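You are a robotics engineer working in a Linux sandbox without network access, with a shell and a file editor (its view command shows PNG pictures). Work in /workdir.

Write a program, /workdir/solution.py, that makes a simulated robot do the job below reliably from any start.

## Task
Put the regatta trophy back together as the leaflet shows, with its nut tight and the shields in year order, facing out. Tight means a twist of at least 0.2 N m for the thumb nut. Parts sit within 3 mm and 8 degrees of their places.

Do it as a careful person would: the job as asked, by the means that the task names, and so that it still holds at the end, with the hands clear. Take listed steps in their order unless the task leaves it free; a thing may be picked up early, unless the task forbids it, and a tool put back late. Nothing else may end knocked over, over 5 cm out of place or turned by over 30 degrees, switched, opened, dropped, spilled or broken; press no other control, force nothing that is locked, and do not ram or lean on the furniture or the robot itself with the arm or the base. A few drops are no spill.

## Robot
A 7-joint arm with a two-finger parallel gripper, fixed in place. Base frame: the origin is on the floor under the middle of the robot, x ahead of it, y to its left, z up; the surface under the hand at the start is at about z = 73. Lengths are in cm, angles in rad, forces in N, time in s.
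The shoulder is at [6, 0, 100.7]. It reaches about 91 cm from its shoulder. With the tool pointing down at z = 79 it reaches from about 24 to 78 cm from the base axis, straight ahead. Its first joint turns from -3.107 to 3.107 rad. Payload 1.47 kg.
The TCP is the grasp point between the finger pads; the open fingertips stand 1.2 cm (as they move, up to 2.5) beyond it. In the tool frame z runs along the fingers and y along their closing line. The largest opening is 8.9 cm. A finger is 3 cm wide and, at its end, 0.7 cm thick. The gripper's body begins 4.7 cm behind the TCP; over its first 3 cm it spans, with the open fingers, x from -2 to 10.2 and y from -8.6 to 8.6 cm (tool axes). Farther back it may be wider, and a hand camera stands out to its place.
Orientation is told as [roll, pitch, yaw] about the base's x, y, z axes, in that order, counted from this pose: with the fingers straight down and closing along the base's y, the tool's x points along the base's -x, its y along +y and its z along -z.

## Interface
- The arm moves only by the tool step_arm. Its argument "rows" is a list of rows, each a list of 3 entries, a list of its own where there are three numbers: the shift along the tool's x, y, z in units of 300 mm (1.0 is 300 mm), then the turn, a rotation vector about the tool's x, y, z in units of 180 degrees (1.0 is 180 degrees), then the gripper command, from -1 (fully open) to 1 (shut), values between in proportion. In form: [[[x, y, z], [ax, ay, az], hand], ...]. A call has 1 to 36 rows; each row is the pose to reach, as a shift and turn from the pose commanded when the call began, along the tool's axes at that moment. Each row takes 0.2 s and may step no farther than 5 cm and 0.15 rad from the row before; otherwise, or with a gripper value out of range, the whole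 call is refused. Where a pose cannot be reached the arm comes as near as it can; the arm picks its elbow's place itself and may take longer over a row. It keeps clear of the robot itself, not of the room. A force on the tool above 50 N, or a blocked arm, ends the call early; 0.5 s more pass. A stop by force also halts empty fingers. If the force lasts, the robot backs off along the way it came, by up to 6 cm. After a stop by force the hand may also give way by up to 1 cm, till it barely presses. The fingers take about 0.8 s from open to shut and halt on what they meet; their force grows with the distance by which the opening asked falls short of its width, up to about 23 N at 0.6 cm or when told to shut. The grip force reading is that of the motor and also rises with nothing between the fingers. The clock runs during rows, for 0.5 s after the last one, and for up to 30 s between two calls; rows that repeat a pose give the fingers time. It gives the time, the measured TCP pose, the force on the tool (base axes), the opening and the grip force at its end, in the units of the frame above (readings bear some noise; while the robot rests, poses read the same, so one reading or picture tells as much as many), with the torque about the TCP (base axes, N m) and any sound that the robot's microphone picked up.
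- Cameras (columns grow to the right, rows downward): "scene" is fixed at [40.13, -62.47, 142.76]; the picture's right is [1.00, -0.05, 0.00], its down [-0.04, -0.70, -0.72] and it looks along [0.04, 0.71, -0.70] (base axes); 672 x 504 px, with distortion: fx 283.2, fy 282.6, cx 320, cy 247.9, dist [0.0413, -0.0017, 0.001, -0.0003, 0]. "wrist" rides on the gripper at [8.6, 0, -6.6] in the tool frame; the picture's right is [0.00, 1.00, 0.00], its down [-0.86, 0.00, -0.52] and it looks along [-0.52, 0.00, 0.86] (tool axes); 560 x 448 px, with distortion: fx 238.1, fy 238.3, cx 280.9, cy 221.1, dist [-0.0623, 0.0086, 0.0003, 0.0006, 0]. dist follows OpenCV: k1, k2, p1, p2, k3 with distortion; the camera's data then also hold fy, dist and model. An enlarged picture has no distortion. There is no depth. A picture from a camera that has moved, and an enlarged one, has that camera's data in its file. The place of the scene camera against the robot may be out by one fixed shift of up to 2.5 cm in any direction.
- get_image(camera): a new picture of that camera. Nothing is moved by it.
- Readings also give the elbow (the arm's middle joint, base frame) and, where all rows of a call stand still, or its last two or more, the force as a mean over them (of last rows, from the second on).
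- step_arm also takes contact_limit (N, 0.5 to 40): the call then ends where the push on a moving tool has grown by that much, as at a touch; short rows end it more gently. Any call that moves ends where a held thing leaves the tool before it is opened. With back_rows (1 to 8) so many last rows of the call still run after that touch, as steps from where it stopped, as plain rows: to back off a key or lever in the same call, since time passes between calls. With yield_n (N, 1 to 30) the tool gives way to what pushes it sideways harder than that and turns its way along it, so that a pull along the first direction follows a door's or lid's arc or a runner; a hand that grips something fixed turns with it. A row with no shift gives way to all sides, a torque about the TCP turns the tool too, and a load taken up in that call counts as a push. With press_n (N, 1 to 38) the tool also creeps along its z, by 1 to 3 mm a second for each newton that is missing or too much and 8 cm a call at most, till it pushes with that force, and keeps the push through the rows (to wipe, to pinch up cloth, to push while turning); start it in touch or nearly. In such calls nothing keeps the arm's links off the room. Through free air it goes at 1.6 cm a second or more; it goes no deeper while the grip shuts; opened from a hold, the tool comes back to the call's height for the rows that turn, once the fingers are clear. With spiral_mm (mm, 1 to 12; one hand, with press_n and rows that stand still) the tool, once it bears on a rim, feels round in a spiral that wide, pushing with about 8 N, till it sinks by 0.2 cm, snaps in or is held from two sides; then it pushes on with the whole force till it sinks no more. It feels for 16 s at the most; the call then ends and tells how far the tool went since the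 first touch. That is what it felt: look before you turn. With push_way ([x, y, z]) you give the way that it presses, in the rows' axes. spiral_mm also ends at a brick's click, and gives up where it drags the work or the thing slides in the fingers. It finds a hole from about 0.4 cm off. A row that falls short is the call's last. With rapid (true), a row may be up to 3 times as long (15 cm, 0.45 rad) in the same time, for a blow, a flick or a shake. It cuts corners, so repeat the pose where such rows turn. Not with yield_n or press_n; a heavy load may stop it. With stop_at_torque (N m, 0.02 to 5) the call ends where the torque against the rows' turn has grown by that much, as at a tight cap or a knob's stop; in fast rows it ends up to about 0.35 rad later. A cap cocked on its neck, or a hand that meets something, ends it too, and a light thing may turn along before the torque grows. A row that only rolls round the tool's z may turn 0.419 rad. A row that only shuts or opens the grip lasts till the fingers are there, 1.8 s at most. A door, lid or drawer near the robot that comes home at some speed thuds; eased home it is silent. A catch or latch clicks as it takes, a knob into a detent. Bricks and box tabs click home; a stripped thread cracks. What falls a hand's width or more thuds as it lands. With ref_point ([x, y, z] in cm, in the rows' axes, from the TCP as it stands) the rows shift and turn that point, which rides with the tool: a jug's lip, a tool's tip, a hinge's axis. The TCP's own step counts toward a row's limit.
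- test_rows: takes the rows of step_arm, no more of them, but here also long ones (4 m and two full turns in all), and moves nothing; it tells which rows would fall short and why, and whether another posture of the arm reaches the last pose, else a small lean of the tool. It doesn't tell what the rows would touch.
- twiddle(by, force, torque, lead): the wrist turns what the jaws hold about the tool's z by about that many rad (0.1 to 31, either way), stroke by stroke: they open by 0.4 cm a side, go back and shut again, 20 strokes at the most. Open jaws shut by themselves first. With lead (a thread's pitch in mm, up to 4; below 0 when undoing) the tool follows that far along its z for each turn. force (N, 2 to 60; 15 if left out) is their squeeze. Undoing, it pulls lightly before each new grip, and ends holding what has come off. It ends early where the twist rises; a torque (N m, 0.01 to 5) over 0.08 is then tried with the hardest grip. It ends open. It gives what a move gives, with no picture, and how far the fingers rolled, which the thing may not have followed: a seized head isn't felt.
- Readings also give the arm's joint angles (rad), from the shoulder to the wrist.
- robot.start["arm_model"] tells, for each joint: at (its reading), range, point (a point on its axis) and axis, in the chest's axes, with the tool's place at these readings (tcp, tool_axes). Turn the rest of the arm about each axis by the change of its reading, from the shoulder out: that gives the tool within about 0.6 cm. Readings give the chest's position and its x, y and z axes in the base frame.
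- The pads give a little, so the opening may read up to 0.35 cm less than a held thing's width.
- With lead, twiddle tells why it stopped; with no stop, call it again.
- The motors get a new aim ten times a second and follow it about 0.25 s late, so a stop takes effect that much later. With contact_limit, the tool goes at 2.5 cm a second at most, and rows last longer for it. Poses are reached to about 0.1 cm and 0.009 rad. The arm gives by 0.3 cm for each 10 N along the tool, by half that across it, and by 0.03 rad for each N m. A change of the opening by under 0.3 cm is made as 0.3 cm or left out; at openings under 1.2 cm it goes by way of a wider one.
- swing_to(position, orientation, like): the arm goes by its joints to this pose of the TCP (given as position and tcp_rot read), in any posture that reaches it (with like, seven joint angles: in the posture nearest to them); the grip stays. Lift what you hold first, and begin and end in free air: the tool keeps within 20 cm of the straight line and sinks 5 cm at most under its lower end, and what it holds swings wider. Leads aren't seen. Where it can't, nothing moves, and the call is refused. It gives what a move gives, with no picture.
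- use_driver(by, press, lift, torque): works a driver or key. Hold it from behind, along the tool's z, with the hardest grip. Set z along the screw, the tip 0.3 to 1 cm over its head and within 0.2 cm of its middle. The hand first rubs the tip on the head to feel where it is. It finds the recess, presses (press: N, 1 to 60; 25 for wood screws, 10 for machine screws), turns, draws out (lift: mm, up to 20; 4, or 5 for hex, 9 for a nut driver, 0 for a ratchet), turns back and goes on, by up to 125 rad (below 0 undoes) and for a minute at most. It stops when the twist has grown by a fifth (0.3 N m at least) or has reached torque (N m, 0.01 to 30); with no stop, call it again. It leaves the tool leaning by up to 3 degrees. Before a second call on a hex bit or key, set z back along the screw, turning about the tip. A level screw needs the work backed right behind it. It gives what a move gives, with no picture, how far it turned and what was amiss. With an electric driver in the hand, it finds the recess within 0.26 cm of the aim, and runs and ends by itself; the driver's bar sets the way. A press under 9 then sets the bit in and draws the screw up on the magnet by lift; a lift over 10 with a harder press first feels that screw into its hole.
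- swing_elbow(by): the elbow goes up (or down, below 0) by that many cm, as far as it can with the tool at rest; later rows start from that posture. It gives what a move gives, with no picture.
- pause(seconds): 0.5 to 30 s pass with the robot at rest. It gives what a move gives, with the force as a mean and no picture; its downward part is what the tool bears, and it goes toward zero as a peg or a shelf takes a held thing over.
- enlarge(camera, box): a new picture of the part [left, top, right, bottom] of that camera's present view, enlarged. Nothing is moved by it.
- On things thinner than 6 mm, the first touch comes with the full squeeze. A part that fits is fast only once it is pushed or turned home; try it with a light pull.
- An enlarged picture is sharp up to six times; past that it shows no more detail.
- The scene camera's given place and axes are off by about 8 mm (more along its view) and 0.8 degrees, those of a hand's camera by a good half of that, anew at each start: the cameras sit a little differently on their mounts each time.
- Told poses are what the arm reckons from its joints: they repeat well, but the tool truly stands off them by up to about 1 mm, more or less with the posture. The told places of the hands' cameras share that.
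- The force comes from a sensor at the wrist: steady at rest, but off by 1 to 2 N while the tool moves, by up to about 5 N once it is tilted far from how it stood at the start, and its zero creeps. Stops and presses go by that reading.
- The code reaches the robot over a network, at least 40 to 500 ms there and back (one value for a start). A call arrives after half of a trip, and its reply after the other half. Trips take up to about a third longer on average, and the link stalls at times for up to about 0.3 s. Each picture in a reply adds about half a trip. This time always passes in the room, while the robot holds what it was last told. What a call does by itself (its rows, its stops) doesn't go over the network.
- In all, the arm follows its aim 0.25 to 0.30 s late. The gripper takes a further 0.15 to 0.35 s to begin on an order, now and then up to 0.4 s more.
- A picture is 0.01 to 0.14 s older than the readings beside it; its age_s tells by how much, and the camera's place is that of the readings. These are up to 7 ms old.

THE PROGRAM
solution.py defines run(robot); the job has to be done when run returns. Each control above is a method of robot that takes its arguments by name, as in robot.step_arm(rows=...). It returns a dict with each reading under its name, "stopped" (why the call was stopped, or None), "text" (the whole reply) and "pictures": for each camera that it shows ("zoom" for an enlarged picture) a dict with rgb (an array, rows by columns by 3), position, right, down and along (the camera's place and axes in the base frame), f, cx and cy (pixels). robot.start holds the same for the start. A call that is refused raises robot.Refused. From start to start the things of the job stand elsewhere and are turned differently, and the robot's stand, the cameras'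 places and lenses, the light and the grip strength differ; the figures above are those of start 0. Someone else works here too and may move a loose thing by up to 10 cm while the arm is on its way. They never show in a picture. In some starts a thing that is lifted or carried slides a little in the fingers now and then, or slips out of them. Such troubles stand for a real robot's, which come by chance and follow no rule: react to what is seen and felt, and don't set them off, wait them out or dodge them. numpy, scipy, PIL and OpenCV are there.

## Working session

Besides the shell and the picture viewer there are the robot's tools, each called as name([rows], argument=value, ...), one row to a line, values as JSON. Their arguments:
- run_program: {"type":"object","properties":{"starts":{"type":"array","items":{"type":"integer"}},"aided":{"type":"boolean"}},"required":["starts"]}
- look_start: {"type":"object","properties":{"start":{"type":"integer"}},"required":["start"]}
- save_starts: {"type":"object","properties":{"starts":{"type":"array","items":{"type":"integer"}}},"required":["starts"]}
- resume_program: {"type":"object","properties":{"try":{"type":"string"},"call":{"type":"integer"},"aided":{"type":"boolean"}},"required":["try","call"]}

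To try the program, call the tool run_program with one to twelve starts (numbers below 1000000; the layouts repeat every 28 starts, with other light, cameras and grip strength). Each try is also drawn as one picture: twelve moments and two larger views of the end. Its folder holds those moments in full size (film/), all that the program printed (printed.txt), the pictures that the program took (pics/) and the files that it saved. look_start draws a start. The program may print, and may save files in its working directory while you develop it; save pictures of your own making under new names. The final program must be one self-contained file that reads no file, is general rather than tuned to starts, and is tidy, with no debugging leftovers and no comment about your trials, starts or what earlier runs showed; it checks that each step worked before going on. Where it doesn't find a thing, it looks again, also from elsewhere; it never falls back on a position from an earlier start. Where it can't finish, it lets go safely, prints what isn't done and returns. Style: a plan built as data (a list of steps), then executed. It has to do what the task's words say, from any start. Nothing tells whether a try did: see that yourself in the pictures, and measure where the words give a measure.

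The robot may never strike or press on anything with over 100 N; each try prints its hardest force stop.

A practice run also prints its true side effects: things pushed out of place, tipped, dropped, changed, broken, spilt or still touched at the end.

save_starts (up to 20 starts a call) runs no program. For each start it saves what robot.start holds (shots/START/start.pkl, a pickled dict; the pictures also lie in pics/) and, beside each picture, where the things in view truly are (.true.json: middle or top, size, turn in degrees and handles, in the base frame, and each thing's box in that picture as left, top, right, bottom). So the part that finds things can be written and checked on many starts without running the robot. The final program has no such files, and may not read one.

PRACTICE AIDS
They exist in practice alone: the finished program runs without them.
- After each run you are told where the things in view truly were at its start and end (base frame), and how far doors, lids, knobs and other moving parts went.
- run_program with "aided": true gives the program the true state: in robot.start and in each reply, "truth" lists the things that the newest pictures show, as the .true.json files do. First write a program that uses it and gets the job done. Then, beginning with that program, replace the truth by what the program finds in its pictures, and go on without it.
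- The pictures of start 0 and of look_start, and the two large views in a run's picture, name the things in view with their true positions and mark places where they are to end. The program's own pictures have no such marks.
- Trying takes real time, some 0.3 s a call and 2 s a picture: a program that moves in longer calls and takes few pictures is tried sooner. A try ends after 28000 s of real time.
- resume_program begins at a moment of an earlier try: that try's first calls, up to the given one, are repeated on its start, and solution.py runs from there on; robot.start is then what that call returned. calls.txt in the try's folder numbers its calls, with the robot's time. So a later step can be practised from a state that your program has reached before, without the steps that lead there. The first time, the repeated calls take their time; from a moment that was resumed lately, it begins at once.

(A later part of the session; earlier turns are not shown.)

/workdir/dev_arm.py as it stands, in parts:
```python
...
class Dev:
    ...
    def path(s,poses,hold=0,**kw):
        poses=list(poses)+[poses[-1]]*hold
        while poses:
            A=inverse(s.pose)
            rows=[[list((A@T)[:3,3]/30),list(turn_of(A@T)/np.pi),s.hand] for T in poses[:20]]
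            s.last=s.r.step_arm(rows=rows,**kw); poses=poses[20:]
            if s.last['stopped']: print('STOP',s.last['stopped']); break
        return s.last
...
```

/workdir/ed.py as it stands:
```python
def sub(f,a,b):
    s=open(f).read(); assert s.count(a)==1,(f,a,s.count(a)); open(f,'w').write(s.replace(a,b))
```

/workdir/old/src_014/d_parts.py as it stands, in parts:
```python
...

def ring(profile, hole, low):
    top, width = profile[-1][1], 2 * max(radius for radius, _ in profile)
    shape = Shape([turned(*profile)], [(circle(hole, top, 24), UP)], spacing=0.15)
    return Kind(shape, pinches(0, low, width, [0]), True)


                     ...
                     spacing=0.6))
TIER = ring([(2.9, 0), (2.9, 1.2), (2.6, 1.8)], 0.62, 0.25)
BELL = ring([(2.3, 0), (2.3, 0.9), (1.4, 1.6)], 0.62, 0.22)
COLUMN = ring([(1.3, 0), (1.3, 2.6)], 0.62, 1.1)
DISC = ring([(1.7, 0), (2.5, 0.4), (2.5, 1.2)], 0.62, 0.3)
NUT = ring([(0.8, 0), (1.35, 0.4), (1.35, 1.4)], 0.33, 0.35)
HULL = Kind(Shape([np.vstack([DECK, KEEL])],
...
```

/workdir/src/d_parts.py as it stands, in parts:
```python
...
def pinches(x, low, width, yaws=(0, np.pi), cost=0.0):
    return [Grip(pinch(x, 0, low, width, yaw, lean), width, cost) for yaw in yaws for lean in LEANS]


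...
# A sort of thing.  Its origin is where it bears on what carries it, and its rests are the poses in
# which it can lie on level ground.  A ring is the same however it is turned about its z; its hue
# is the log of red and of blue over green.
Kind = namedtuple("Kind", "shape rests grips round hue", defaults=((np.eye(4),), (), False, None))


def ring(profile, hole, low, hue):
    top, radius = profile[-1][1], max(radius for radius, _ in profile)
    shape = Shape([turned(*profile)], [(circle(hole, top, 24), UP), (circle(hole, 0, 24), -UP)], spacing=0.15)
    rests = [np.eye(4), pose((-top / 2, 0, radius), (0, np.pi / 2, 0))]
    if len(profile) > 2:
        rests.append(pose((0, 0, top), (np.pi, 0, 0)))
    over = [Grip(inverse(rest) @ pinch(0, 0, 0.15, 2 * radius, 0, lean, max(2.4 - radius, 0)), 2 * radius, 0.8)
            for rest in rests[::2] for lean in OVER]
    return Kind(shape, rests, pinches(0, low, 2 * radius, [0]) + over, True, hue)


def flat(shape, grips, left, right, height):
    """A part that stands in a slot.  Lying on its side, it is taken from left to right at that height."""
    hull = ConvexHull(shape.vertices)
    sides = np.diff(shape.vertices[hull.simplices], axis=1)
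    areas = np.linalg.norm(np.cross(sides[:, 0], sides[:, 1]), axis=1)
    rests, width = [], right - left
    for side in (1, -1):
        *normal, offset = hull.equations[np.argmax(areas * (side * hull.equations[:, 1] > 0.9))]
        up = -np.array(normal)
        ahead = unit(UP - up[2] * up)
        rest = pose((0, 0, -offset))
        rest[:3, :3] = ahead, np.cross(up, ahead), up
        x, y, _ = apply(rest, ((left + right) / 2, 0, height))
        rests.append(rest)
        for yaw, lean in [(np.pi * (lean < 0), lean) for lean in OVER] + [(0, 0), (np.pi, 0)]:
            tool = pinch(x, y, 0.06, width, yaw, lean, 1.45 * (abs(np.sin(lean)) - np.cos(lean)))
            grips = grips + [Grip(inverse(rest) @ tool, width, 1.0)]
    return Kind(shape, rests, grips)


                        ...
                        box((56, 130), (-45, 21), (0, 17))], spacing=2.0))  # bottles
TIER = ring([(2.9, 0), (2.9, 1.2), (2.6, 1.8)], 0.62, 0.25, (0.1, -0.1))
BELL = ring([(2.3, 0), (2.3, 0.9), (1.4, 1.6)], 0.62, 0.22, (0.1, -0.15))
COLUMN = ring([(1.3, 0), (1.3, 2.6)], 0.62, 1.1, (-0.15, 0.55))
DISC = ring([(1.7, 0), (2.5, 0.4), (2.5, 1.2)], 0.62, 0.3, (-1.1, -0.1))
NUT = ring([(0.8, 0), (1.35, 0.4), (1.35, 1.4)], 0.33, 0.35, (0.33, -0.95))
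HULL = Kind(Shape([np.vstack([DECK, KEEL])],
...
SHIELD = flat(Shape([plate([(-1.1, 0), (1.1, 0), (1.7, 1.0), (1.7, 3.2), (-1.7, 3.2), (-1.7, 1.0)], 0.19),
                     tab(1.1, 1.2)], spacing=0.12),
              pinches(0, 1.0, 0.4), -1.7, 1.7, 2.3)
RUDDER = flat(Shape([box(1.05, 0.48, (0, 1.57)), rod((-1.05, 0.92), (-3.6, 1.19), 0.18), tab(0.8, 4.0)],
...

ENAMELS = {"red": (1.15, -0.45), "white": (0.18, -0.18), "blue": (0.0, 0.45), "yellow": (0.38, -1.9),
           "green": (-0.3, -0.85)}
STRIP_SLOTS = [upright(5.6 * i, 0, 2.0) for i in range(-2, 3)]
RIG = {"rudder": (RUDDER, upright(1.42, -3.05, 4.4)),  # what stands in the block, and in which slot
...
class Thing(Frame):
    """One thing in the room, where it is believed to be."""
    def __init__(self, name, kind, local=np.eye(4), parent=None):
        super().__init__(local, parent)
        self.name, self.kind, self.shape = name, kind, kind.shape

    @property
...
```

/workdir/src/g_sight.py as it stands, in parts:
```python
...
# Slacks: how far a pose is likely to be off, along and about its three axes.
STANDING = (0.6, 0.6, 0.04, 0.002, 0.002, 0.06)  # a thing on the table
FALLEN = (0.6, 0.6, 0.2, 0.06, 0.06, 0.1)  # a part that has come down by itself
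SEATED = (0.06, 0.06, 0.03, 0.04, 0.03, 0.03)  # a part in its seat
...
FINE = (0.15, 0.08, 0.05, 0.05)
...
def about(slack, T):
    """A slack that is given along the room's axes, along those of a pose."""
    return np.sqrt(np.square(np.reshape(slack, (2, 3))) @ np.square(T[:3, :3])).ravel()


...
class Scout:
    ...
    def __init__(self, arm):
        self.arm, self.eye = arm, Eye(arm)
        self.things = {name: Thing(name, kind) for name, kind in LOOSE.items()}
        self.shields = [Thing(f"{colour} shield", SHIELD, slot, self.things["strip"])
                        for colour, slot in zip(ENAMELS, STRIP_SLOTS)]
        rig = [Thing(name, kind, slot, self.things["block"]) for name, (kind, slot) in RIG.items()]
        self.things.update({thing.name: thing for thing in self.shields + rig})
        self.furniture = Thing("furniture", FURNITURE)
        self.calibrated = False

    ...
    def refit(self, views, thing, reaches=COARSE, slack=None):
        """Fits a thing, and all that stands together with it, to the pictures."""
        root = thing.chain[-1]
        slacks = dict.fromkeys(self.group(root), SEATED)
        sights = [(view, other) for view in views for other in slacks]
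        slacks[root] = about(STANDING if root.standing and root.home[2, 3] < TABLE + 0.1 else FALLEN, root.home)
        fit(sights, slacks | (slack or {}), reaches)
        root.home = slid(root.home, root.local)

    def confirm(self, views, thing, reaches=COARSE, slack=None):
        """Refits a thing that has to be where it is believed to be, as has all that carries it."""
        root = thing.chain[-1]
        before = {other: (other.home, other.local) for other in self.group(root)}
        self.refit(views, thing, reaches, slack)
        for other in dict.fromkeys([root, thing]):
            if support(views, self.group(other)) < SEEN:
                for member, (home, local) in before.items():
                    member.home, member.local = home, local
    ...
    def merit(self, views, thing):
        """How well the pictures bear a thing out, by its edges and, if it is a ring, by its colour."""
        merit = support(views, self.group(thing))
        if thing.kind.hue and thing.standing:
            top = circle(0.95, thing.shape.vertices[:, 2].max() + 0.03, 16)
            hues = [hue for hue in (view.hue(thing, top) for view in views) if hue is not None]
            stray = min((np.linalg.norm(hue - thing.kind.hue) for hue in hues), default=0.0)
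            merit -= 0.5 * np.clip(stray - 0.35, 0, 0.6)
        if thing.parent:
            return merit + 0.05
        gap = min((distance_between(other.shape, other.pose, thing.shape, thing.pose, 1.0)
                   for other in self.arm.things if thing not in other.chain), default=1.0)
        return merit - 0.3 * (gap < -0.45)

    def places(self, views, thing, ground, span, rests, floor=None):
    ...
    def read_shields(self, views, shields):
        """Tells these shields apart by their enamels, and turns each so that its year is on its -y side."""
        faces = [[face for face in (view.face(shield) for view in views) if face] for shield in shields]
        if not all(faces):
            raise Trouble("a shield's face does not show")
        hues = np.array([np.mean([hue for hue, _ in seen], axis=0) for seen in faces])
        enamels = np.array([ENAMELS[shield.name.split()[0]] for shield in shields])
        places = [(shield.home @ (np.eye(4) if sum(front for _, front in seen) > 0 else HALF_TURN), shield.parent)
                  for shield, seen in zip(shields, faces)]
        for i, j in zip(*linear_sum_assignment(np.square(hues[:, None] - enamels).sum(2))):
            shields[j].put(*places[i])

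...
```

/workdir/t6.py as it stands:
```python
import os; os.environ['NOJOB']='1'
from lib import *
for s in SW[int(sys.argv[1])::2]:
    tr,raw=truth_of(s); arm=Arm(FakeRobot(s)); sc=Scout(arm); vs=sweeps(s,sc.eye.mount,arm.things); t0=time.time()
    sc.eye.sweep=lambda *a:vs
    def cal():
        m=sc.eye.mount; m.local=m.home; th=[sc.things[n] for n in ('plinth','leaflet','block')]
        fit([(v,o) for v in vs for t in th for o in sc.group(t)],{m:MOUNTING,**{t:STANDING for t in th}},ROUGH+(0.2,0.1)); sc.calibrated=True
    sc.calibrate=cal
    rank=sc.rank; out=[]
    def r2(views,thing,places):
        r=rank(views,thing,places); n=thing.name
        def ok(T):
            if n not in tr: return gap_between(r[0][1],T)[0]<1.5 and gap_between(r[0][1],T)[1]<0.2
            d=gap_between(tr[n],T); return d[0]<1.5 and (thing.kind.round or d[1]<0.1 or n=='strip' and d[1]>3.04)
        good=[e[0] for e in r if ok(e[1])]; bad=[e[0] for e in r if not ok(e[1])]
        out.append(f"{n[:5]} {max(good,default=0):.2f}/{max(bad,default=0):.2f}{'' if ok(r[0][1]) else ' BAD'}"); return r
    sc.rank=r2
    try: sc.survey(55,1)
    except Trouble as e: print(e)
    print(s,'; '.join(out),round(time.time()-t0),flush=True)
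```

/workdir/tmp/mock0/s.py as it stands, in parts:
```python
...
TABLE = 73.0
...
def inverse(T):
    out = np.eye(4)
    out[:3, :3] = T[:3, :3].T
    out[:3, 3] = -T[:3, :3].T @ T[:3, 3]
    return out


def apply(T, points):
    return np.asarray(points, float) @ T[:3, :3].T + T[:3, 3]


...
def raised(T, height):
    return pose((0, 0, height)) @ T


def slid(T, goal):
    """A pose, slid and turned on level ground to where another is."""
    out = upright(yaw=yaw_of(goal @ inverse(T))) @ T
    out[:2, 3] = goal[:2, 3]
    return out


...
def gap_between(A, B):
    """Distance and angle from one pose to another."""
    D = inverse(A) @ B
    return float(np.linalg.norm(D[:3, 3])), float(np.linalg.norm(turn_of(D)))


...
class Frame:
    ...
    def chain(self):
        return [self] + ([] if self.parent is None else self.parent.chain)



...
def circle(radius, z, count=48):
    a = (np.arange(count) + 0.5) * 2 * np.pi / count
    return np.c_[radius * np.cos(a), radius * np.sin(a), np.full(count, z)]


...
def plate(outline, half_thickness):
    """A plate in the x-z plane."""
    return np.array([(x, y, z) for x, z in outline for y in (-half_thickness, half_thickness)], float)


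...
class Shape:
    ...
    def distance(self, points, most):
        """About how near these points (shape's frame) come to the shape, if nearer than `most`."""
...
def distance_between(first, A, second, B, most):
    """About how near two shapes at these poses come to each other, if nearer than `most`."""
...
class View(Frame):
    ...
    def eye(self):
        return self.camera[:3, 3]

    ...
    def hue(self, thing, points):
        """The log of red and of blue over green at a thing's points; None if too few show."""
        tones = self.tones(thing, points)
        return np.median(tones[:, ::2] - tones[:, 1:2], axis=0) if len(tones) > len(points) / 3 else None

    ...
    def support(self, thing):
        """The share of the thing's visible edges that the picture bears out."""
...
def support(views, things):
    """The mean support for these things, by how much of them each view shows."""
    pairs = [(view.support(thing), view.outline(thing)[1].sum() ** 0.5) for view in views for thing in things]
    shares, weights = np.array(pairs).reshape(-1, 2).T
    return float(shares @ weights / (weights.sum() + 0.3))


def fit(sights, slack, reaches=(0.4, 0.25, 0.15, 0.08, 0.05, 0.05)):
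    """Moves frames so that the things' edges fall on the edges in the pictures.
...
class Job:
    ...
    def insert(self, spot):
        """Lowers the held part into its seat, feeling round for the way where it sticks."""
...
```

```bash
cd /workdir && ls tmp/mock12 | head -80 | tr '\n' ' '; cat montage.py; cd tmp/mock12 && python -c "
import cv2,numpy as np
ims=[cv2.imread(f) for f in ['024_conf_white.jpg','031_MISS_red.jpg','033_rank_red.jpg']]
a=np.hstack(ims[:2]); b=ims[2]
w=max(a.shape[1],b.shape[1]); pad=lambda i:np.pad(i,((0,0),(0,w-i.shape[1]),(0,0)))
cv2.imwrite('/workdir/tmp/v.png',np.vstack([pad(a),pad(b)]))"
```

```text
001_rank_plinth.jpg 001_rank_plinth.pkl 002_rank_leaflet.jpg 002_rank_leaflet.pkl 003_rank_block.jpg 003_rank_block.pkl 004_rank_strip.jpg 004_rank_strip.pkl 005_rank_strip.jpg 005_rank_strip.pkl 006_rank_hull.jpg 006_rank_hull.pkl 007_rank_sea.jpg 007_rank_sea.pkl 008_rank_round.jpg 008_rank_round.pkl 009_rank_bell.jpg 009_rank_bell.pkl 010_rank_column.jpg 010_rank_column.pkl 011_rank_thumb.jpg 011_rank_thumb.pkl 012_conf_strip.jpg 012_conf_strip.pkl 013_conf_strip.jpg 013_conf_strip.pkl 014_conf_blue.jpg 014_conf_blue.pkl 015_conf_blue.jpg 015_conf_blue.pkl 016_held_blue.jpg 016_held_blue.pkl 017_conf_plinth.jpg 017_conf_plinth.pkl 018_held_blue.jpg 018_held_blue.pkl 019_conf_plinth.jpg 019_conf_plinth.pkl 020_held_blue.jpg 020_held_blue.pkl 021_conf_blue.jpg 021_conf_blue.pkl 022_conf_blue.jpg 022_conf_blue.pkl 023_conf_white.jpg 023_conf_white.pkl 024_conf_white.jpg 024_conf_white.pkl 025_held_white.jpg 025_held_white.pkl 026_conf_plinth.jpg 026_conf_plinth.pkl 027_held_white.jpg 027_held_white.pkl 028_conf_plinth.jpg 028_conf_plinth.pkl 029_held_white.jpg 029_held_white.pkl 030_conf_white.jpg 030_conf_white.pkl 031_MISS_red.jpg 031_MISS_red.pkl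 032_rank_red.jpg 032_rank_red.pkl 033_rank_red.jpg 033_rank_red.pkl 034_rank_red.jpg 034_rank_red.pkl 035_rank_red.jpg 035_rank_red.pkl 036_rank_red.jpg 036_rank_red.pkl 037_rank_red.jpg 037_rank_red.pkl 038_rank_red.jpg 038_rank_red.pkl 039_rank_red.jpg 039_rank_red.pkl 040_conf_red.jpg 040_conf_red.pkl import sys, cv2, numpy as np
def montage(files, cols, out, scale=1.0):
    ims=[cv2.imread(f) if isinstance(f,str) else f for f in files]
    ims=[cv2.resize(i,None,fx=scale,fy=scale,interpolation=cv2.INTER_AREA if scale<1 else cv2.INTER_CUBIC) for i in ims]
    h=max(i.shape[0] for i in ims); w=max(i.shape[1] for i in ims)
    rows=(len(ims)+cols-1)//cols
    M=np.zeros((rows*h,cols*w,3),np.uint8)
    for k,i in enumerate(ims):
        r,c=divmod(k,cols); M[r*h:r*h+i.shape[0],c*w:c*w+i.shape[1]]=i
    cv2.imwrite(out,M)
if __name__=='__main__':
    montage(sys.argv[4:],int(sys.argv[2]),sys.argv[1],float(sys.argv[3]))
```

View /workdir/tmp/v.png

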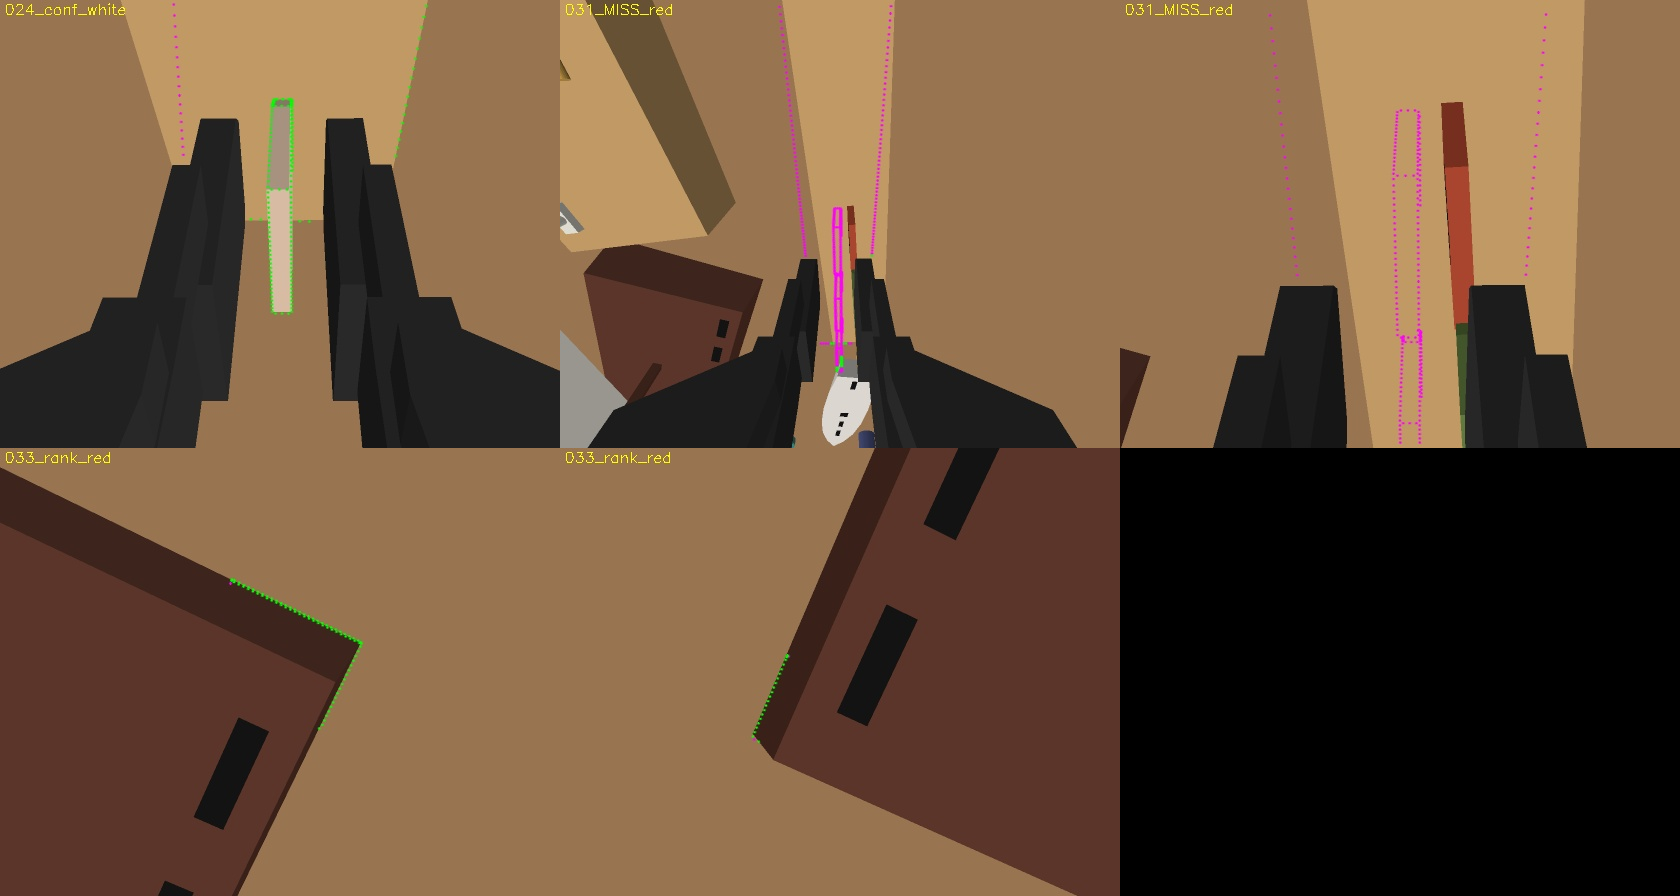

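```bash
cd /workdir && cat ed.py && cat > tmp/e1.py <<'EOF'
import sys; sys.path.insert(0,'/workdir')
from ed import sub
sub('src/g_sight.py','''STANDING = (0.6, 0.6, 0.04, 0.002, 0.002, 0.06)  # a thing on the table
''','''STILL = (0.1, 0.1, 0.04, 0.002, 0.002, 0.006)  # a thing on the table that has not stirred
STANDING = (0.6, 0.6, 0.04, 0.002, 0.002, 0.06)  # one that may have
''')
sub('src/g_sight.py','''        root = thing.chain[-1]
        slacks = dict.fromkeys(self.group(root), SEATED)
        sights = [(view, other) for view in views for other in slacks]
        slacks[root] = about(STANDING if root.standing and root.home[2, 3] < TABLE + 0.1 else FALLEN, root.home)
        fit(sights, slacks | (slack or {}), reaches)
        root.home = slid(root.home, root.local)
''','''        root = thing.chain[-1]
        group, tries = self.group(root), []
        start = [other.local for other in group]
        loose = STANDING if root.standing and root.home[2, 3] < TABLE + 0.1 else FALLEN
        for freedom, rounds, favour in ((STILL, FINE, 0.03), (loose, reaches, 0.0)):
            for other, local in zip(group, start):
                other.local = local
            slacks = dict.fromkeys(group, SEATED) | {root: about(freedom, root.home)} | (slack or {})
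            fit([(view, other) for view in views for other in group], slacks, rounds)
            tries.append((support(views, group) + support(views, [thing]) + 2 * favour,
                          [other.local for other in group]))
        for other, local in zip(group, max(tries, key=lambda attempt: attempt[0])[1]):
            other.local = local
        root.home = slid(root.home, root.local)
''')
sub('src/g_sight.py','''        """How well the pictures bear a thing out, by its edges and, if it is a ring, by its colour."""
        merit = support(views, self.group(thing))
        if thing.kind.hue and thing.standing:
            top = circle(0.95, thing.shape.vertices[:, 2].max() + 0.03, 16)
            hues = [hue for hue in (view.hue(thing, top) for view in views) if hue is not None]
            stray = min((np.linalg.norm(hue - thing.kind.hue) for hue in hues), default=0.0)
            merit -= 0.5 * np.clip(stray - 0.35, 0, 0.6)
        if thing.parent:
            return merit + 0.05
        gap = min((distance_between(other.shape, other.pose, thing.shape, thing.pose, 1.0)
                   for other in self.arm.things if thing not in other.chain), default=1.0)
        return merit - 0.3 * (gap < -0.45)
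''','''        """How well the pictures bear a thing out, by its edges and colour, and how well it could be there."""
        merit = support(views, self.group(thing))
        if thing.hue:
            hues = [hue for hue in (view.hue(thing, thing.kind.patch) for view in views) if hue is not None]
            stray = min((np.linalg.norm(hue - thing.hue) for hue in hues), default=0.0)
            merit -= 0.5 * np.clip(stray - 0.35, 0, 0.6)
        if thing.parent:
            return merit + 0.05 - 0.5 * max(gap_between(thing.home, thing.local)[0] - 0.6, 0)
        points = apply(raised(thing.pose, 0.3), thing.shape.points[::4])
        gap = min((other.shape.distance(apply(inverse(other.pose), points), 1.0)
                   for other in self.arm.things if thing not in other.chain), default=1.0)
        return merit - 0.4 * (gap < -0.25)
''')
sub('src/d_parts.py','''which it can lie on level ground.  A ring is the same however it is turned about its z; its hue
# is the log of red and of blue over green.
Kind = namedtuple("Kind", "shape rests grips round hue", defaults=((np.eye(4),), (), False, None))
''','''which it can lie on level ground.  A ring is the same however it is turned about its z.  The
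# patch holds points on its surface where its hue shows, the log of red and of blue over green.
Kind = namedtuple("Kind", "shape rests grips round patch", defaults=((np.eye(4),), (), False, None))
''')
sub('src/d_parts.py','def ring(profile, hole, low, hue):','def ring(profile, hole, low):')
sub('src/d_parts.py','''2 * radius, [0]) + over, True, hue)''','''2 * radius, [0]) + over, True, circle(0.95, top + 0.03, 16))''')
sub('src/d_parts.py','def flat(shape, grips, left, right, height):','def flat(shape, grips, left, right, height, patch=None):')
sub('src/d_parts.py','    return Kind(shape, rests, grips)','    return Kind(shape, rests, grips, False, patch)')
sub('src/d_parts.py','0.62, 0.25, (0.1, -0.1))','0.62, 0.25)')
sub('src/d_parts.py','0.62, 0.22, (0.1, -0.15))','0.62, 0.22)')
sub('src/d_parts.py','0.62, 1.1, (-0.15, 0.55))','0.62, 1.1)')
sub('src/d_parts.py','0.62, 0.3, (-1.1, -0.1))','0.62, 0.3)')
sub('src/d_parts.py','0.33, 0.35, (0.33, -0.95))','0.33, 0.35)')
sub('src/d_parts.py','''pinches(0, 1.0, 0.4), -1.7, 1.7, 2.3)''','''pinches(0, 1.0, 0.4), -1.7, 1.7, 2.3, plate([(x, 1.25) for x in np.linspace(-1, 1, 9)], 0.23))''')
sub('src/d_parts.py','''ENAMELS = {"red": (1.15, -0.45), "white": (0.18, -0.18), "blue": (0.0, 0.45), "yellow": (0.38, -1.9),
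           "green": (-0.3, -0.85)}
''','''ENAMELS = {"red shield": (1.15, -0.45), "white shield": (0.18, -0.18), "blue shield": (0.0, 0.45),
           "yellow shield": (0.38, -1.9), "green shield": (-0.3, -0.85)}
HUES = ENAMELS | {"round tier": (0.1, -0.1), "bell foot": (0.1, -0.15), "column": (-0.15, 0.55),
                  "sea disc": (-1.1, -0.1), "thumb nut": (0.33, -0.95)}
''')
sub('src/d_parts.py','''        self.name, self.kind, self.shape = name, kind, kind.shape
''','''        self.name, self.kind, self.shape, self.hue = name, kind, kind.shape, HUES.get(name)
''')
sub('src/g_sight.py','''        self.shields = [Thing(f"{colour} shield", SHIELD, slot, self.things["strip"])
                        for colour, slot in zip(ENAMELS, STRIP_SLOTS)]''','''        self.shields = [Thing(name, SHIELD, slot, self.things["strip"]) for name, slot in zip(ENAMELS, STRIP_SLOTS)]''')
sub('src/g_sight.py','''np.array([ENAMELS[shield.name.split()[0]] for shield in shields])''','''np.array([shield.hue for shield in shields])''')
EOF
python tmp/e1.py && ./build.sh dev_log.py && (nohup python mock.py 12 > tmp/a.txt 2>&1 &) ; (nohup python t6.py 1 > tmp/t6.txt 2>&1 &); sleep 100; cat tmp/t6.txt | cut -c1-200 | head -50
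```

```text
def sub(f,a,b):
    s=open(f).read(); assert s.count(a)==1,(f,a,s.count(a)); open(f,'w').write(s.replace(a,b))
1688 solution.py
Traceback (most recent call last):
  File "/workdir/t6.py", line 19, in <module>
    try: sc.survey(55,1)
         ~~~~~~~~~^^^^^^
  File "/workdir/src/g_sight.py", line 297, in survey
    return all([things[name] in arm.things or self.find(views, things[name], ground, span) for name in LOOSE])
                                              ~~~~~~~~~^^^^^^^^^^^^^^^^^^^^^^^^^^^^^^^^^^^
  File "/workdir/src/g_sight.py", line 209, in find
    found = best > max(0.7, rival + 0.2) or self.single_out(thing, ranking, SURE - 0.05)
                                            ~~~~~~~~~~~~~~~^^^^^^^^^^^^^^^^^^^^^^^^^^^^^
  File "/workdir/src/g_sight.py", line 191, in single_out
    views = self.eye.look_round(thing.middle, 23 + thing.shape.radius, thing.corners, 4.0)
  File "/workdir/src/g_sight.py", line 75, in look_round
    if len(views) < count and any(self.visit(point, distance + extra, heading + turn, (lean, 0.45, -0.35))
                              ~~~^^^^^^^^^^^^^^^^^^^^^^^^^^^^^^^^^^^^^^^^^^^^^^^^^^^^^^^^^^^^^^^^^^^^^^^^^
  File "/workdir/src/g_sight.py", line 75, in <genexpr>
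    if len(views) < count and any(self.visit(point, distance + extra, heading + turn, (lean, 0.45, -0.35))
                                  ~~~~~~~~~~^^^^^^^^^^^^^^^^^^^^^^^^^^^^^^^^^^^^^^^^^^^^^^^^^^^^^^^^^^^^^^
  File "/workdir/src/g_sight.py", line 67, in visit
    if self.go(T):
       ~~~~~~~^^^
  File "/workdir/src/g_sight.py", line 55, in go
    arm.travel(stance)
    ~~~~~~~~~~^^^^^^^^
  File "/workdir/src/f_motion.py", line 206, in travel
    stopped = self.call("swing_to", position=list(T[:3, 3]), orientation=list(turn), like=list(posture))
  File "/workdir/src/f_motion.py", line 40, in call
    self.note(getattr(self.robot, control)(**arguments))
              ~~~~~~~^^^^^^^^^^^^^^^^^^^^^
AttributeError: 'FakeRobot' object has no attribute 'swing_to'
```

run_program(starts=[0,4,9,10,12,13], aided=true)

```text
start 0: the program ran to its end; ended at 943 s after 445 calls; force stops 0; side effects: none; picture: runs/017_start0/film.png
truly, at the start (base frame, cm): trophy plinth middle [42.7, 42.8, 80.2], turned -39.0 degrees; round tier middle [7.6, 68.8, 73.9], turned -159.0 degrees; bell foot middle [26.3, 52.3, 73.8], turned 2.0 degrees; column middle [27.1, 69.0, 74.3], turned 176.0 degrees; sea disc middle [20.4, 57.8, 73.6], turned 65.0 degrees; boat hull middle [17.5, 46.0, 74.3], turned -44.0 degrees; mainsail middle [60.6, 30.3, 83.0], turned -51.0 degrees; jib sail middle [67.5, 21.6, 81.3], turned -51.0 degrees; rudder middle [58.6, 23.1, 76.2], turned -51.0 degrees; year shield middle [45.1, 14.7, 76.0], turned -48.0 degrees; year shield middle [33.9, 27.2, 76.0], turned -48.0 degrees; year shield middle [48.8, 10.5, 76.0], turned -48.0 degrees; year shield middle [41.3, 18.9, 76.0], turned -48.0 degrees; year shield middle [37.6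, 23.1, 76.0], turned -48.0 degrees; thumb nut middle [28.0, 31.0, 73.7], turned 101.0 degrees; shield strip middle [41.3, 18.9, 74.0], turned -48.0 degrees
truly, at the end (base frame, cm): trophy plinth middle [42.7, 42.8, 80.2], turned -39.0 degrees; round tier middle [43.1, 43.4, 77.3], turned 96.0 degrees; bell foot middle [43.1, 43.3, 79.0], turned -38.0 degrees; column middle [43.2, 43.4, 81.1], turned -133.0 degrees; sea disc middle [43.1, 43.4, 83.0], turned -19.0 degrees; boat hull middle [42.5, 43.9, 84.9], turned -39.0 degrees; mainsail middle [43.9, 42.9, 91.8], turned -39.0 degrees; jib sail middle [37.7, 47.8, 90.1], turned -40.0 degrees; rudder middle [48.1, 39.4, 85.0], turned -38.0 degrees; year shield middle [33.3, 44.6, 77.4], turned -39.0 degrees; year shield middle [36.6, 42.0, 77.4], turned -39.0 degrees; year shield middle [39.9, 39.3, 77.4], turned -39.0 degrees; year shield middle [43.1, 36.7, 77.4], turned -40.0 degrees; year shield middle [46.4, 34.0, 77.4], turned -40.0 degrees; thumb nut middle [43.2, 43.4, 86.9], turned 51.0 degrees; shield strip middle [41.4, 18.9, 74.0], turned -48.0 degrees

start 4: the program ran to its end; ended at 999 s after 486 calls; force stops 0; side effects: none; picture: runs/017_start4/film.png
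truly, at the start (base frame, cm): trophy plinth middle [44.6, 43.5, 80.2], turned 44.0 degrees; round tier middle [28.3, 44.5, 73.9], turned 91.0 degrees; bell foot middle [14.6, 68.8, 73.8], turned -178.0 degrees; column middle [39.0, 60.7, 74.3], turned 68.0 degrees; sea disc middle [14.8, 45.0, 73.6], turned 159.0 degrees; boat hull middle [16.2, 55.1, 74.3], turned 133.0 degrees; mainsail middle [53.9, 30.7, 83.0], turned -29.0 degrees; jib sail middle [63.7, 25.3, 81.3], turned -29.0 degrees; rudder middle [54.9, 23.3, 76.2], turned -29.0 degrees; year shield middle [43.2, 21.0, 76.0], turned -40.0 degrees; year shield middle [30.3, 31.8, 76.0], turned -40.0 degrees; year shield middle [47.5, 17.4, 76.0], turned -40.0 degrees; year shield middle [38.9, 24.6, 76.0], turned -40.0 degrees; year shield middle [34.6, 28.2, 76.0], turned -40.0 degrees; thumb nut middle [27.4, 57.4, 73.7], turned -124.0 degrees; shield strip middle [38.9, 24.6, 74.0], turned -40.0 degrees
truly, at the end (base frame, cm): trophy plinth middle [44.6, 43.5, 80.2], turned 44.0 degrees; round tier middle [44.1, 44.0, 77.3], turned 93.0 degrees; bell foot middle [44.2, 44.0, 79.0], turned 91.0 degrees; column middle [44.2, 43.9, 81.1], turned 179.0 degrees; sea disc middle [44.2, 44.0, 83.0], turned -179.0 degrees; boat hull middle [43.6, 43.5, 84.9], turned 44.0 degrees; mainsail middle [44.9, 44.6, 91.8], turned 44.0 degrees; jib sail middle [39.1, 39.2, 90.1], turned 44.0 degrees; rudder middle [48.8, 48.3, 85.0], turned 43.0 degrees; year shield middle [41.7, 34.4, 77.4], turned 44.0 degrees; year shield middle [44.7, 37.3, 77.4], turned 44.0 degrees; year shield middle [47.6, 40.3, 77.4], turned 44.0 degrees; year shield middle [50.8, 43.1, 77.4], turned 44.0 degrees; year shield middle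 [53.7, 46.2, 77.4], turned 44.0 degrees; thumb nut middle [44.1, 44.0, 86.9], turned 120.0 degrees; sail block middle [56.1, 26.1, 75.2], turned -29.0 degrees

start 9: the program ran to its end; ended at 1316 s after 634 calls; force stops 0; side effects: none; picture: runs/017_start9/film.png
truly, at the start (base frame, cm): trophy plinth middle [30.0, 45.7, 80.2], turned -48.0 degrees; round tier middle [5.9, 65.6, 73.9], turned 57.0 degrees; bell foot middle [18.3, 32.8, 73.8], turned -82.0 degrees; column middle [17.9, 67.2, 74.3], turned 105.0 degrees; sea disc middle [0.3, 74.1, 73.6], turned 143.0 degrees; boat hull middle [5.8, 45.1, 74.3], turned -45.0 degrees; mainsail middle [46.5, 30.7, 83.0], turned -53.0 degrees; jib sail middle [53.3, 21.9, 81.3], turned -53.0 degrees; rudder middle [44.4, 23.6, 76.2], turned -53.0 degrees; year shield middle [36.0, 15.3, 76.0], turned -36.0 degrees; year shield middle [22.3, 25.1, 76.0], turned -36.0 degrees; year shield middle [40.6, 12.1, 76.0], turned -36.0 degrees; year shield middle [31.4, 18.6, 76.0], turned -36.0 degrees; year shield middle [26.9, 21.8, 76.0], turned -36.0 degrees; thumb nut middle [-4.3, 59.9, 73.7], turned -24.0 degrees
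truly, at the end (base frame, cm): trophy plinth middle [30.0, 45.7, 80.2], turned -48.0 degrees; round tier middle [30.6, 46.2, 77.3], turned -168.0 degrees; bell foot middle [30.5, 46.2, 79.0], turned -64.0 degrees; column middle [30.6, 46.2, 81.1], turned 36.0 degrees; sea disc middle [30.6, 46.2, 83.0], turned 74.0 degrees; boat hull middle [30.0, 46.8, 84.9], turned -48.0 degrees; mainsail middle [31.1, 45.4, 91.8], turned -48.0 degrees; jib sail middle [25.8, 51.4, 90.1], turned -48.0 degrees; rudder middle [34.7, 41.4, 85.0], turned -48.0 degrees; year shield middle [21.2, 49.0, 77.4], turned -48.0 degrees; year shield middle [23.9, 45.8, 77.4], turned -48.0 degrees; year shield middle [26.7, 42.8, 77.4], turned -48.0 degrees; year shield middle [29.4, 39.6, 77.4], turned -48.0 degrees; year shield middle [32.4, 36.4, 77.4], turned -48.0 degrees; thumb nut middle [30.6, 46.2, 86.9], turned -2.0 degrees; leaflet middle [45.9, 59.3, 86.3], turned -47.0 degrees

start 10: the program ran to its end; ended at 971 s after 476 calls; force stops 0; side effects: none; picture: runs/017_start10/film.png
truly, at the start (base frame, cm): trophy plinth middle [60.3, -22.0, 80.2], turned 79.0 degrees; round tier middle [52.4, -1.1, 73.9], turned 84.0 degrees; bell foot middle [63.9, -4.2, 73.8], turned -36.0 degrees; column middle [77.5, 6.3, 74.3], turned 141.0 degrees; sea disc middle [57.6, 14.4, 73.6], turned -8.0 degrees; boat hull middle [40.8, -6.4, 74.3], turned -101.0 degrees; mainsail middle [61.4, -50.0, 83.0], turned -64.0 degrees; jib sail middle [66.3, -60.0, 81.3], turned -64.0 degrees; rudder middle [57.9, -56.5, 76.2], turned -64.0 degrees; year shield middle [38.9, -47.4, 76.0], turned -96.0 degrees; year shield middle [40.6, -30.6, 76.0], turned -96.0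 degrees; year shield middle [38.3, -52.9, 76.0], turned -96.0 degrees; year shield middle [39.4, -41.8, 76.0], turned -96.0 degrees; year shield middle [40.0, -36.2, 76.0], turned -96.0 degrees; thumb nut middle [72.0, 0.1, 73.7], turned 104.0 degrees; red plug middle [56.0, 22.2, 73.6], turned -90.0 degrees
truly, at the end (base frame, cm): trophy plinth middle [60.3, -22.0, 80.2], turned 79.0 degrees; round tier middle [59.6, -21.9, 77.3], turned -37.0 degrees; bell foot middle [59.6, -21.8, 79.0], turned -86.0 degrees; column middle [59.6, -21.9, 81.1], turned 169.0 degrees; sea disc middle [59.6, -21.9, 83.0], turned 26.0 degrees; boat hull middle [59.5, -22.6, 84.9], turned 79.0 degrees; mainsail middle [60.1, -21.0, 91.8], turned 79.0 degrees; jib sail middle [58.1, -27.8, 92.3], turned 80.0 degrees; rudder middle [60.8, -15.6, 85.0], turned 79.0 degrees; year shield middle [63.0, -31.1, 77.4], turned 79.0 degrees; year shield middle [63.9, -26.9, 77.4], turned 80.0 degrees; year shield middle [64.7, -22.8, 77.4], turned 78.0 degrees; year shield middle [65.5, -18.6, 77.4], turned 77.0 degrees; year shield middle [66.3, -14.5, 77.4], turned 77.0 degrees; thumb nut middle [59.6, -21.8, 86.9], turned -43.0 degrees; leaflet middle [80.6, -28.0, 86.3], turned -90.0 degrees

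start 12: the program ran to its end; ended at 1071 s after 483 calls; force stops 0; side effects: none; picture: runs/017_start12/film.png
truly, at the start (base frame, cm): trophy plinth middle [36.9, 43.3, 80.2], turned -68.0 degrees; round tier middle [-4.7, 63.0, 73.9], turned -50.0 degrees; bell foot middle [25.6, 59.1, 73.8], turned -143.0 degrees; column middle [2.3, 47.8, 74.3], turned 14.0 degrees; sea disc middle [12.2, 58.6, 73.6], turned 34.0 degrees; boat hull middle [14.7, 40.7, 74.3], turned -54.0 degrees; mainsail middle [51.0, 26.8, 83.0], turned -38.0 degrees; jib sail middle [59.8, 20.0, 81.3], turned -38.0 degrees; rudder middle [50.8, 19.4, 76.2], turned -38.0 degrees; year shield middle [39.1, 15.3, 76.0], turned -42.0 degrees; year shield middle [26.6, 26.5, 76.0], turned -42.0 degrees; year shield middle [43.3, 11.6, 76.0], turned -42.0 degrees; year shield middle [35.0, 19.1, 76.0], turned -42.0 degrees; year shield middle [30.8, 22.8, 76.0], turned -42.0 degrees; thumb nut middle [10.5, 78.5, 73.7], turned -119.0 degrees; sail block middle [52.5, 21.9, 75.2], turned -38.0 degrees
truly, at the end (base frame, cm): trophy plinth middle [36.9, 43.3, 80.2], turned -68.0 degrees; round tier middle [37.6, 43.5, 77.3], turned -93.0 degrees; bell foot middle [37.6, 43.5, 79.0], turned 130.0 degrees; column middle [37.5, 43.5, 81.1], turned -74.0 degrees; sea disc middle [37.6, 43.6, 83.0], turned -144.0 degrees; boat hull middle [37.3, 44.2, 84.9], turned -69.0 degrees; mainsail middle [38.0, 42.6, 91.8], turned -68.0 degrees; jib sail middle [35.0, 50.1, 90.1], turned -69.0 degrees; rudder middle [39.9, 37.6, 85.0], turned -69.0 degrees; year shield middle [29.7, 49.4, 77.4], turned 112.0 degrees; year shield middle [31.3, 45.5, 77.4], turned -68.0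 degrees; year shield middle [32.9, 41.6, 77.4], turned -68.0 degrees; year shield middle [34.2, 37.7, 77.4], turned -68.0 degrees; year shield middle [35.8, 33.8, 77.4], turned -69.0 degrees; thumb nut middle [37.6, 43.5, 86.9], turned -69.0 degrees; shield strip middle [34.9, 19.0, 74.0], turned -42.0 degrees

start 13: the program ran to its end; ended at 182 s after 109 calls; force stops 0; side effects: none; picture: runs/017_start13/film.png
truly, at the start (base frame, cm): trophy plinth middle [42.1, 42.4, 80.2], turned -37.0 degrees; round tier middle [24.7, 51.7, 73.9], turned -43.0 degrees; bell foot middle [32.2, 78.2, 73.8], turned -124.0 degrees; column middle [11.4, 62.9, 74.3], turned -100.0 degrees; sea disc middle [22.9, 60.2, 73.6], turned 53.0 degrees; boat hull middle [21.3, 37.4, 74.3], turned -78.0 degrees; mainsail middle [57.1, 25.9, 83.0], turned -50.0 degrees; jib sail middle [64.2, 17.4, 81.3], turned -50.0 degrees; rudder middle [55.3, 18.7, 76.2], turned -50.0 degrees; year shield middle [46.5, 14.0, 76.0], turned -34.0 degrees; year shield middle [32.5, 23.4, 76.0], turned -34.0 degrees; year shield middle [51.1, 10.9, 76.0], turned -34.0 degrees; year shield middle [41.8, 17.1, 76.0], turned -34.0 degrees; year shield middle [37.2, 20.3, 76.0], turned -34.0 degrees; thumb nut middle [10.9, 55.8, 73.7], turned -34.0 degrees; shield strip middle [41.8, 17.1, 74.0], turned -34.0 degrees
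truly, at the end (base frame, cm): trophy plinth middle [42.1, 42.4, 80.2], turned -37.0 degrees; round tier middle [24.7, 51.7, 73.9], turned -43.0 degrees; bell foot middle [32.2, 78.2, 73.8], turned -124.0 degrees; column middle [11.4, 62.9, 74.3], turned -100.0 degrees; sea disc middle [22.9, 60.2, 73.6], turned 53.0 degrees; boat hull middle [21.3, 37.4, 74.3], turned -78.0 degrees; mainsail middle [57.1, 25.9, 83.0], turned -50.0 degrees; jib sail middle [64.2, 17.4, 81.3], turned -50.0 degrees; rudder middle [55.3, 18.7, 76.2], turned -50.0 degrees; year shield middle [46.5, 14.0, 76.0], turned -34.0 degrees; year shield middle [32.5, 23.4, 76.0], turned -34.0 degrees; year shield middle [48.0, 6.2, 73.2], turned -39.0 degrees; year shield middle [41.8, 17.1, 76.0], turned -34.0 degrees; year shield middle [37.2, 20.3, 76.0], turned -34.0 degrees; thumb nut middle [10.9, 55.8, 73.7], turned -34.0 degrees; shield strip middle [41.8, 17.1, 74.0], turned -34.0 degrees
```

```bash
cd /workdir && cut -c1-210 runs/017_start13/printed.txt | grep -v '^ *$' | head -90
```

```text
  001_rank_plinth c 23 [0.81] [(0.84, 42.5, 42.3, 73.0, (1.0), None), (0.58, 38.9, 44.8, 73.0, (1.0), None), (0.57, 42.5, 42.7, 73.0, (1.0), None)] true-off [-0.4  0.1 -0. ]
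  002_rank_leaflet c 23 [0.86] [(0.88, 55.1, 59.8, 73.0, (1.0), None), (0.63, 51.0, 65.1, 73.0, (1.0), None), (0.61, 29.5, 29.8, 73.0, (1.0), None)]
  003_rank_block c 23 [0.8] [(0.81, 57.8, 20.7, 73.0, (1.0), None), (0.46, 55.8, 22.7, 73.0, (1.0), None), (0.42, 93.6, -39.8, 73.0, (1.0), None)]
  calibrated None [-0.05  0.01  0.32] [-0.   0.  -0.1] c 48
  004_rank_strip c 48 [0.8] [(0.86, 41.9, 17.1, 73.0, (1.0), None), (0.86, 41.9, 17.1, 73.0, (1.0), None), (0.72, 37.3, 20.2, 73.0, (1.0), None)]
  005_rank_strip c 56 [0.85] [(0.82, 41.9, 17.2, 73.0, (1.0), None), (0.82, 41.9, 17.2, 73.0, (1.0), None), (0.67, 37.2, 20.3, 73.0, (1.0), None)] true-off [-0.1 -0.1 -0. ]
  single_out strip True [41.9 17.2 73. ] [-0. -0.  1.]
  006_rank_hull c 56 [0.81] [(0.83, 21.6, 36.5, 73.0, (1.0), None), (0.61, 22.0, 34.5, 73.0, (1.0), None), (0.52, 36.0, 101.2, 72.9, (1.0), None)] true-off [-0.1  0.1  0. ]
  007_rank_sea c 56 [0.88] [((0.89), 23.1, 60.3, 72.9, (1.0), None), ((0.38), 32.6, 78.2, 73.0, (1.0), None), ((0.29), 24.4, 52.0, 73.0, (1.0), None)] true-off [-0.2 -0.1  0.1]
  008_rank_round c 56 [0.79] [((0.79), 24.9, 51.7, 73.0, (1.0), None), ((0.47), -14.9, 79.1, 72.8, (1.0), None), ((0.46), -16.1, 77.9, 72.8, (1.0), None)] true-off [-0.2 -0.   0. ]
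  009_rank_bell c 56 [0.77] [((0.77), 32.4, 78.3, 73.0, (1.0), None), ((0.55), 32.3, 76.3, 73.0, (1.0), None), ((0.41), 42.3, 98.3, 73.0, (1.0), None)] true-off [-0.2 -0.1  0. ]
  010_rank_column c 56 [0.81] [((0.81), 11.5, 62.9, 72.9, (1.0), None), ((0.52), -0.6, 96.1, 72.8, (1.0), None), ((0.36), 7.3, 88.4, 72.9, (1.0), None)] true-off [-0.1 -0.   0.1]
  011_rank_thumb c 56 [0.81] [((0.81), 11.0, 55.9, 72.9, (1.0), None), ((0.45), 99.9, 40.9, 73.2, (1.0), None), ((0.31), -1.6, 90.8, 72.8, (1.0), None)] true-off [-0.1 -0.1  0.1]
  012_conf_strip c 59 [0.78]  true-off [-0.1 -0.  -0. ]
  013_conf_strip c 63 [0.9]  true-off [-0.1 -0.1 -0. ]
   face [-11.2  -0.    2. ] [([0.63, -1.61], -0.063), ([0.06, 0.38], -0.434)]
   face [-5.6  0.1  2. ] [([0.6, -1.66], -0.06), ([1.11, -0.42], -0.4)]
   face [-0. -0.  2.] [([0.61, -1.7], -0.06), ([0.38, -1.96], -0.436)]
   face [5.6 0.1 2. ] [([0.59, -1.57], -0.067), ([-0.25, -0.85], -0.343)]
   face [11.2 -0.   2. ] [([0.59, -1.37], -0.064), ([0.17, -0.16], -0.566)]
blue shield c 63 t 113.7 cpu 35
  grip w 0.4 lean 35 cost 0.65 rise 4.5 [ 0.4  0.1  0.   2.5 -1.2  0.5  2. ]
  014_conf_blue c 69 [0.9, 0.86] [ 0.01 -0.02  0.  ] [ 0.1 -0.4  0.4] true-off [-0.  0. -0.]
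  015_conf_blue c 72 [0.94, 0.9] [ 0.   -0.04  0.  ] [ 0.2 -0.6  0.4] true-off [-0.  0. -0.]
  016_held_blue c 75 [0.9] [-0.05 -0.04  0.05] [ 0.2  0.2 -0.4] w0.4 true-off [-0. -0.  0.]
  spot plinth [ 0.  -4.5  3.4] 1.0 short 0.0 lean 34 cost 0.89 rise 6.0 [ 1.1  0.4  0.   2.  -0.7  1.1  2.2]
    swing_to c 76 [50.51, 11.14, 89.08] [-0.1, -0.8, 0.0] w 0.0  the held thing left the tool; the commanded pose is now the measured o 
the blue shield has slipped out of the fingers; trying again
  017_rank_blue c 85 [0.84] [((0.84), 47.5, 5.5, 73.2, (-0.0), None), ((0.84), 47.5, 5.5, 73.2, (-0.0), None), ((0.66), 47.8, 30.9, 76.6, (-0.0), None)] true-off [-0.1 -0.1  0. ]
  018_rank_blue c 94 [0.84] [((0.85), 47.5, 5.5, 73.2, (-0.0), None), ((0.85), 47.5, 5.5, 73.2, (-0.0), None), ((0.44), 50.0, 6.0, 73.2, (-0.0), None)] true-off [-0.1 -0.1  0. ]
   face [47.5  5.5 73.3] [([-0.44, 0.6], -0.48), ([-0.35, 0.56], -0.388)]
  single_out blue shield True [47.5  5.5 73.2] [ 0. -1. -0.]
blue shield c 94 t 160.6 cpu 39
no grip on the blue shield serves; trying again
blue shield c 95 t 162.6 cpu 39
no grip on the blue shield serves; trying again
blue shield c 96 t 163.7 cpu 40
no grip on the blue shield serves; trying again
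blue shield c 97 t 164.8 cpu 40
no grip on the blue shield serves; trying again
blue shield c 98 t 165.9 cpu 40
no grip on the blue shield serves; trying again
blue shield c 99 t 167.0 cpu 40
no grip on the blue shield serves; trying again
blue shield c 100 t 168.1 cpu 40
no grip on the blue shield serves; trying again
blue shield c 101 t 169.2 cpu 40
no grip on the blue shield serves; trying again
blue shield c 102 t 170.3 cpu 40
no grip on the blue shield serves; trying again
Stopping: too many attempts have failed.
Not done: blue shield, white shield, red shield, yellow shield, green shield, round tier, bell foot, column, sea disc, hull, thumb nut, rudder, mainsail, jib.
  019_conf_plinth c 109 [0.77]  true-off [-0.2 -0.  -0.1]
   face [-5.6  0.   2. ] [None]
   face [11.2  0.   2. ] [None]
   face [47.5  5.5 73.2] [None]
   face [0. 0. 2.] [None]
   face [5.6 0.  2. ] [None]
END c 109 t 181.8 cpu 40
```

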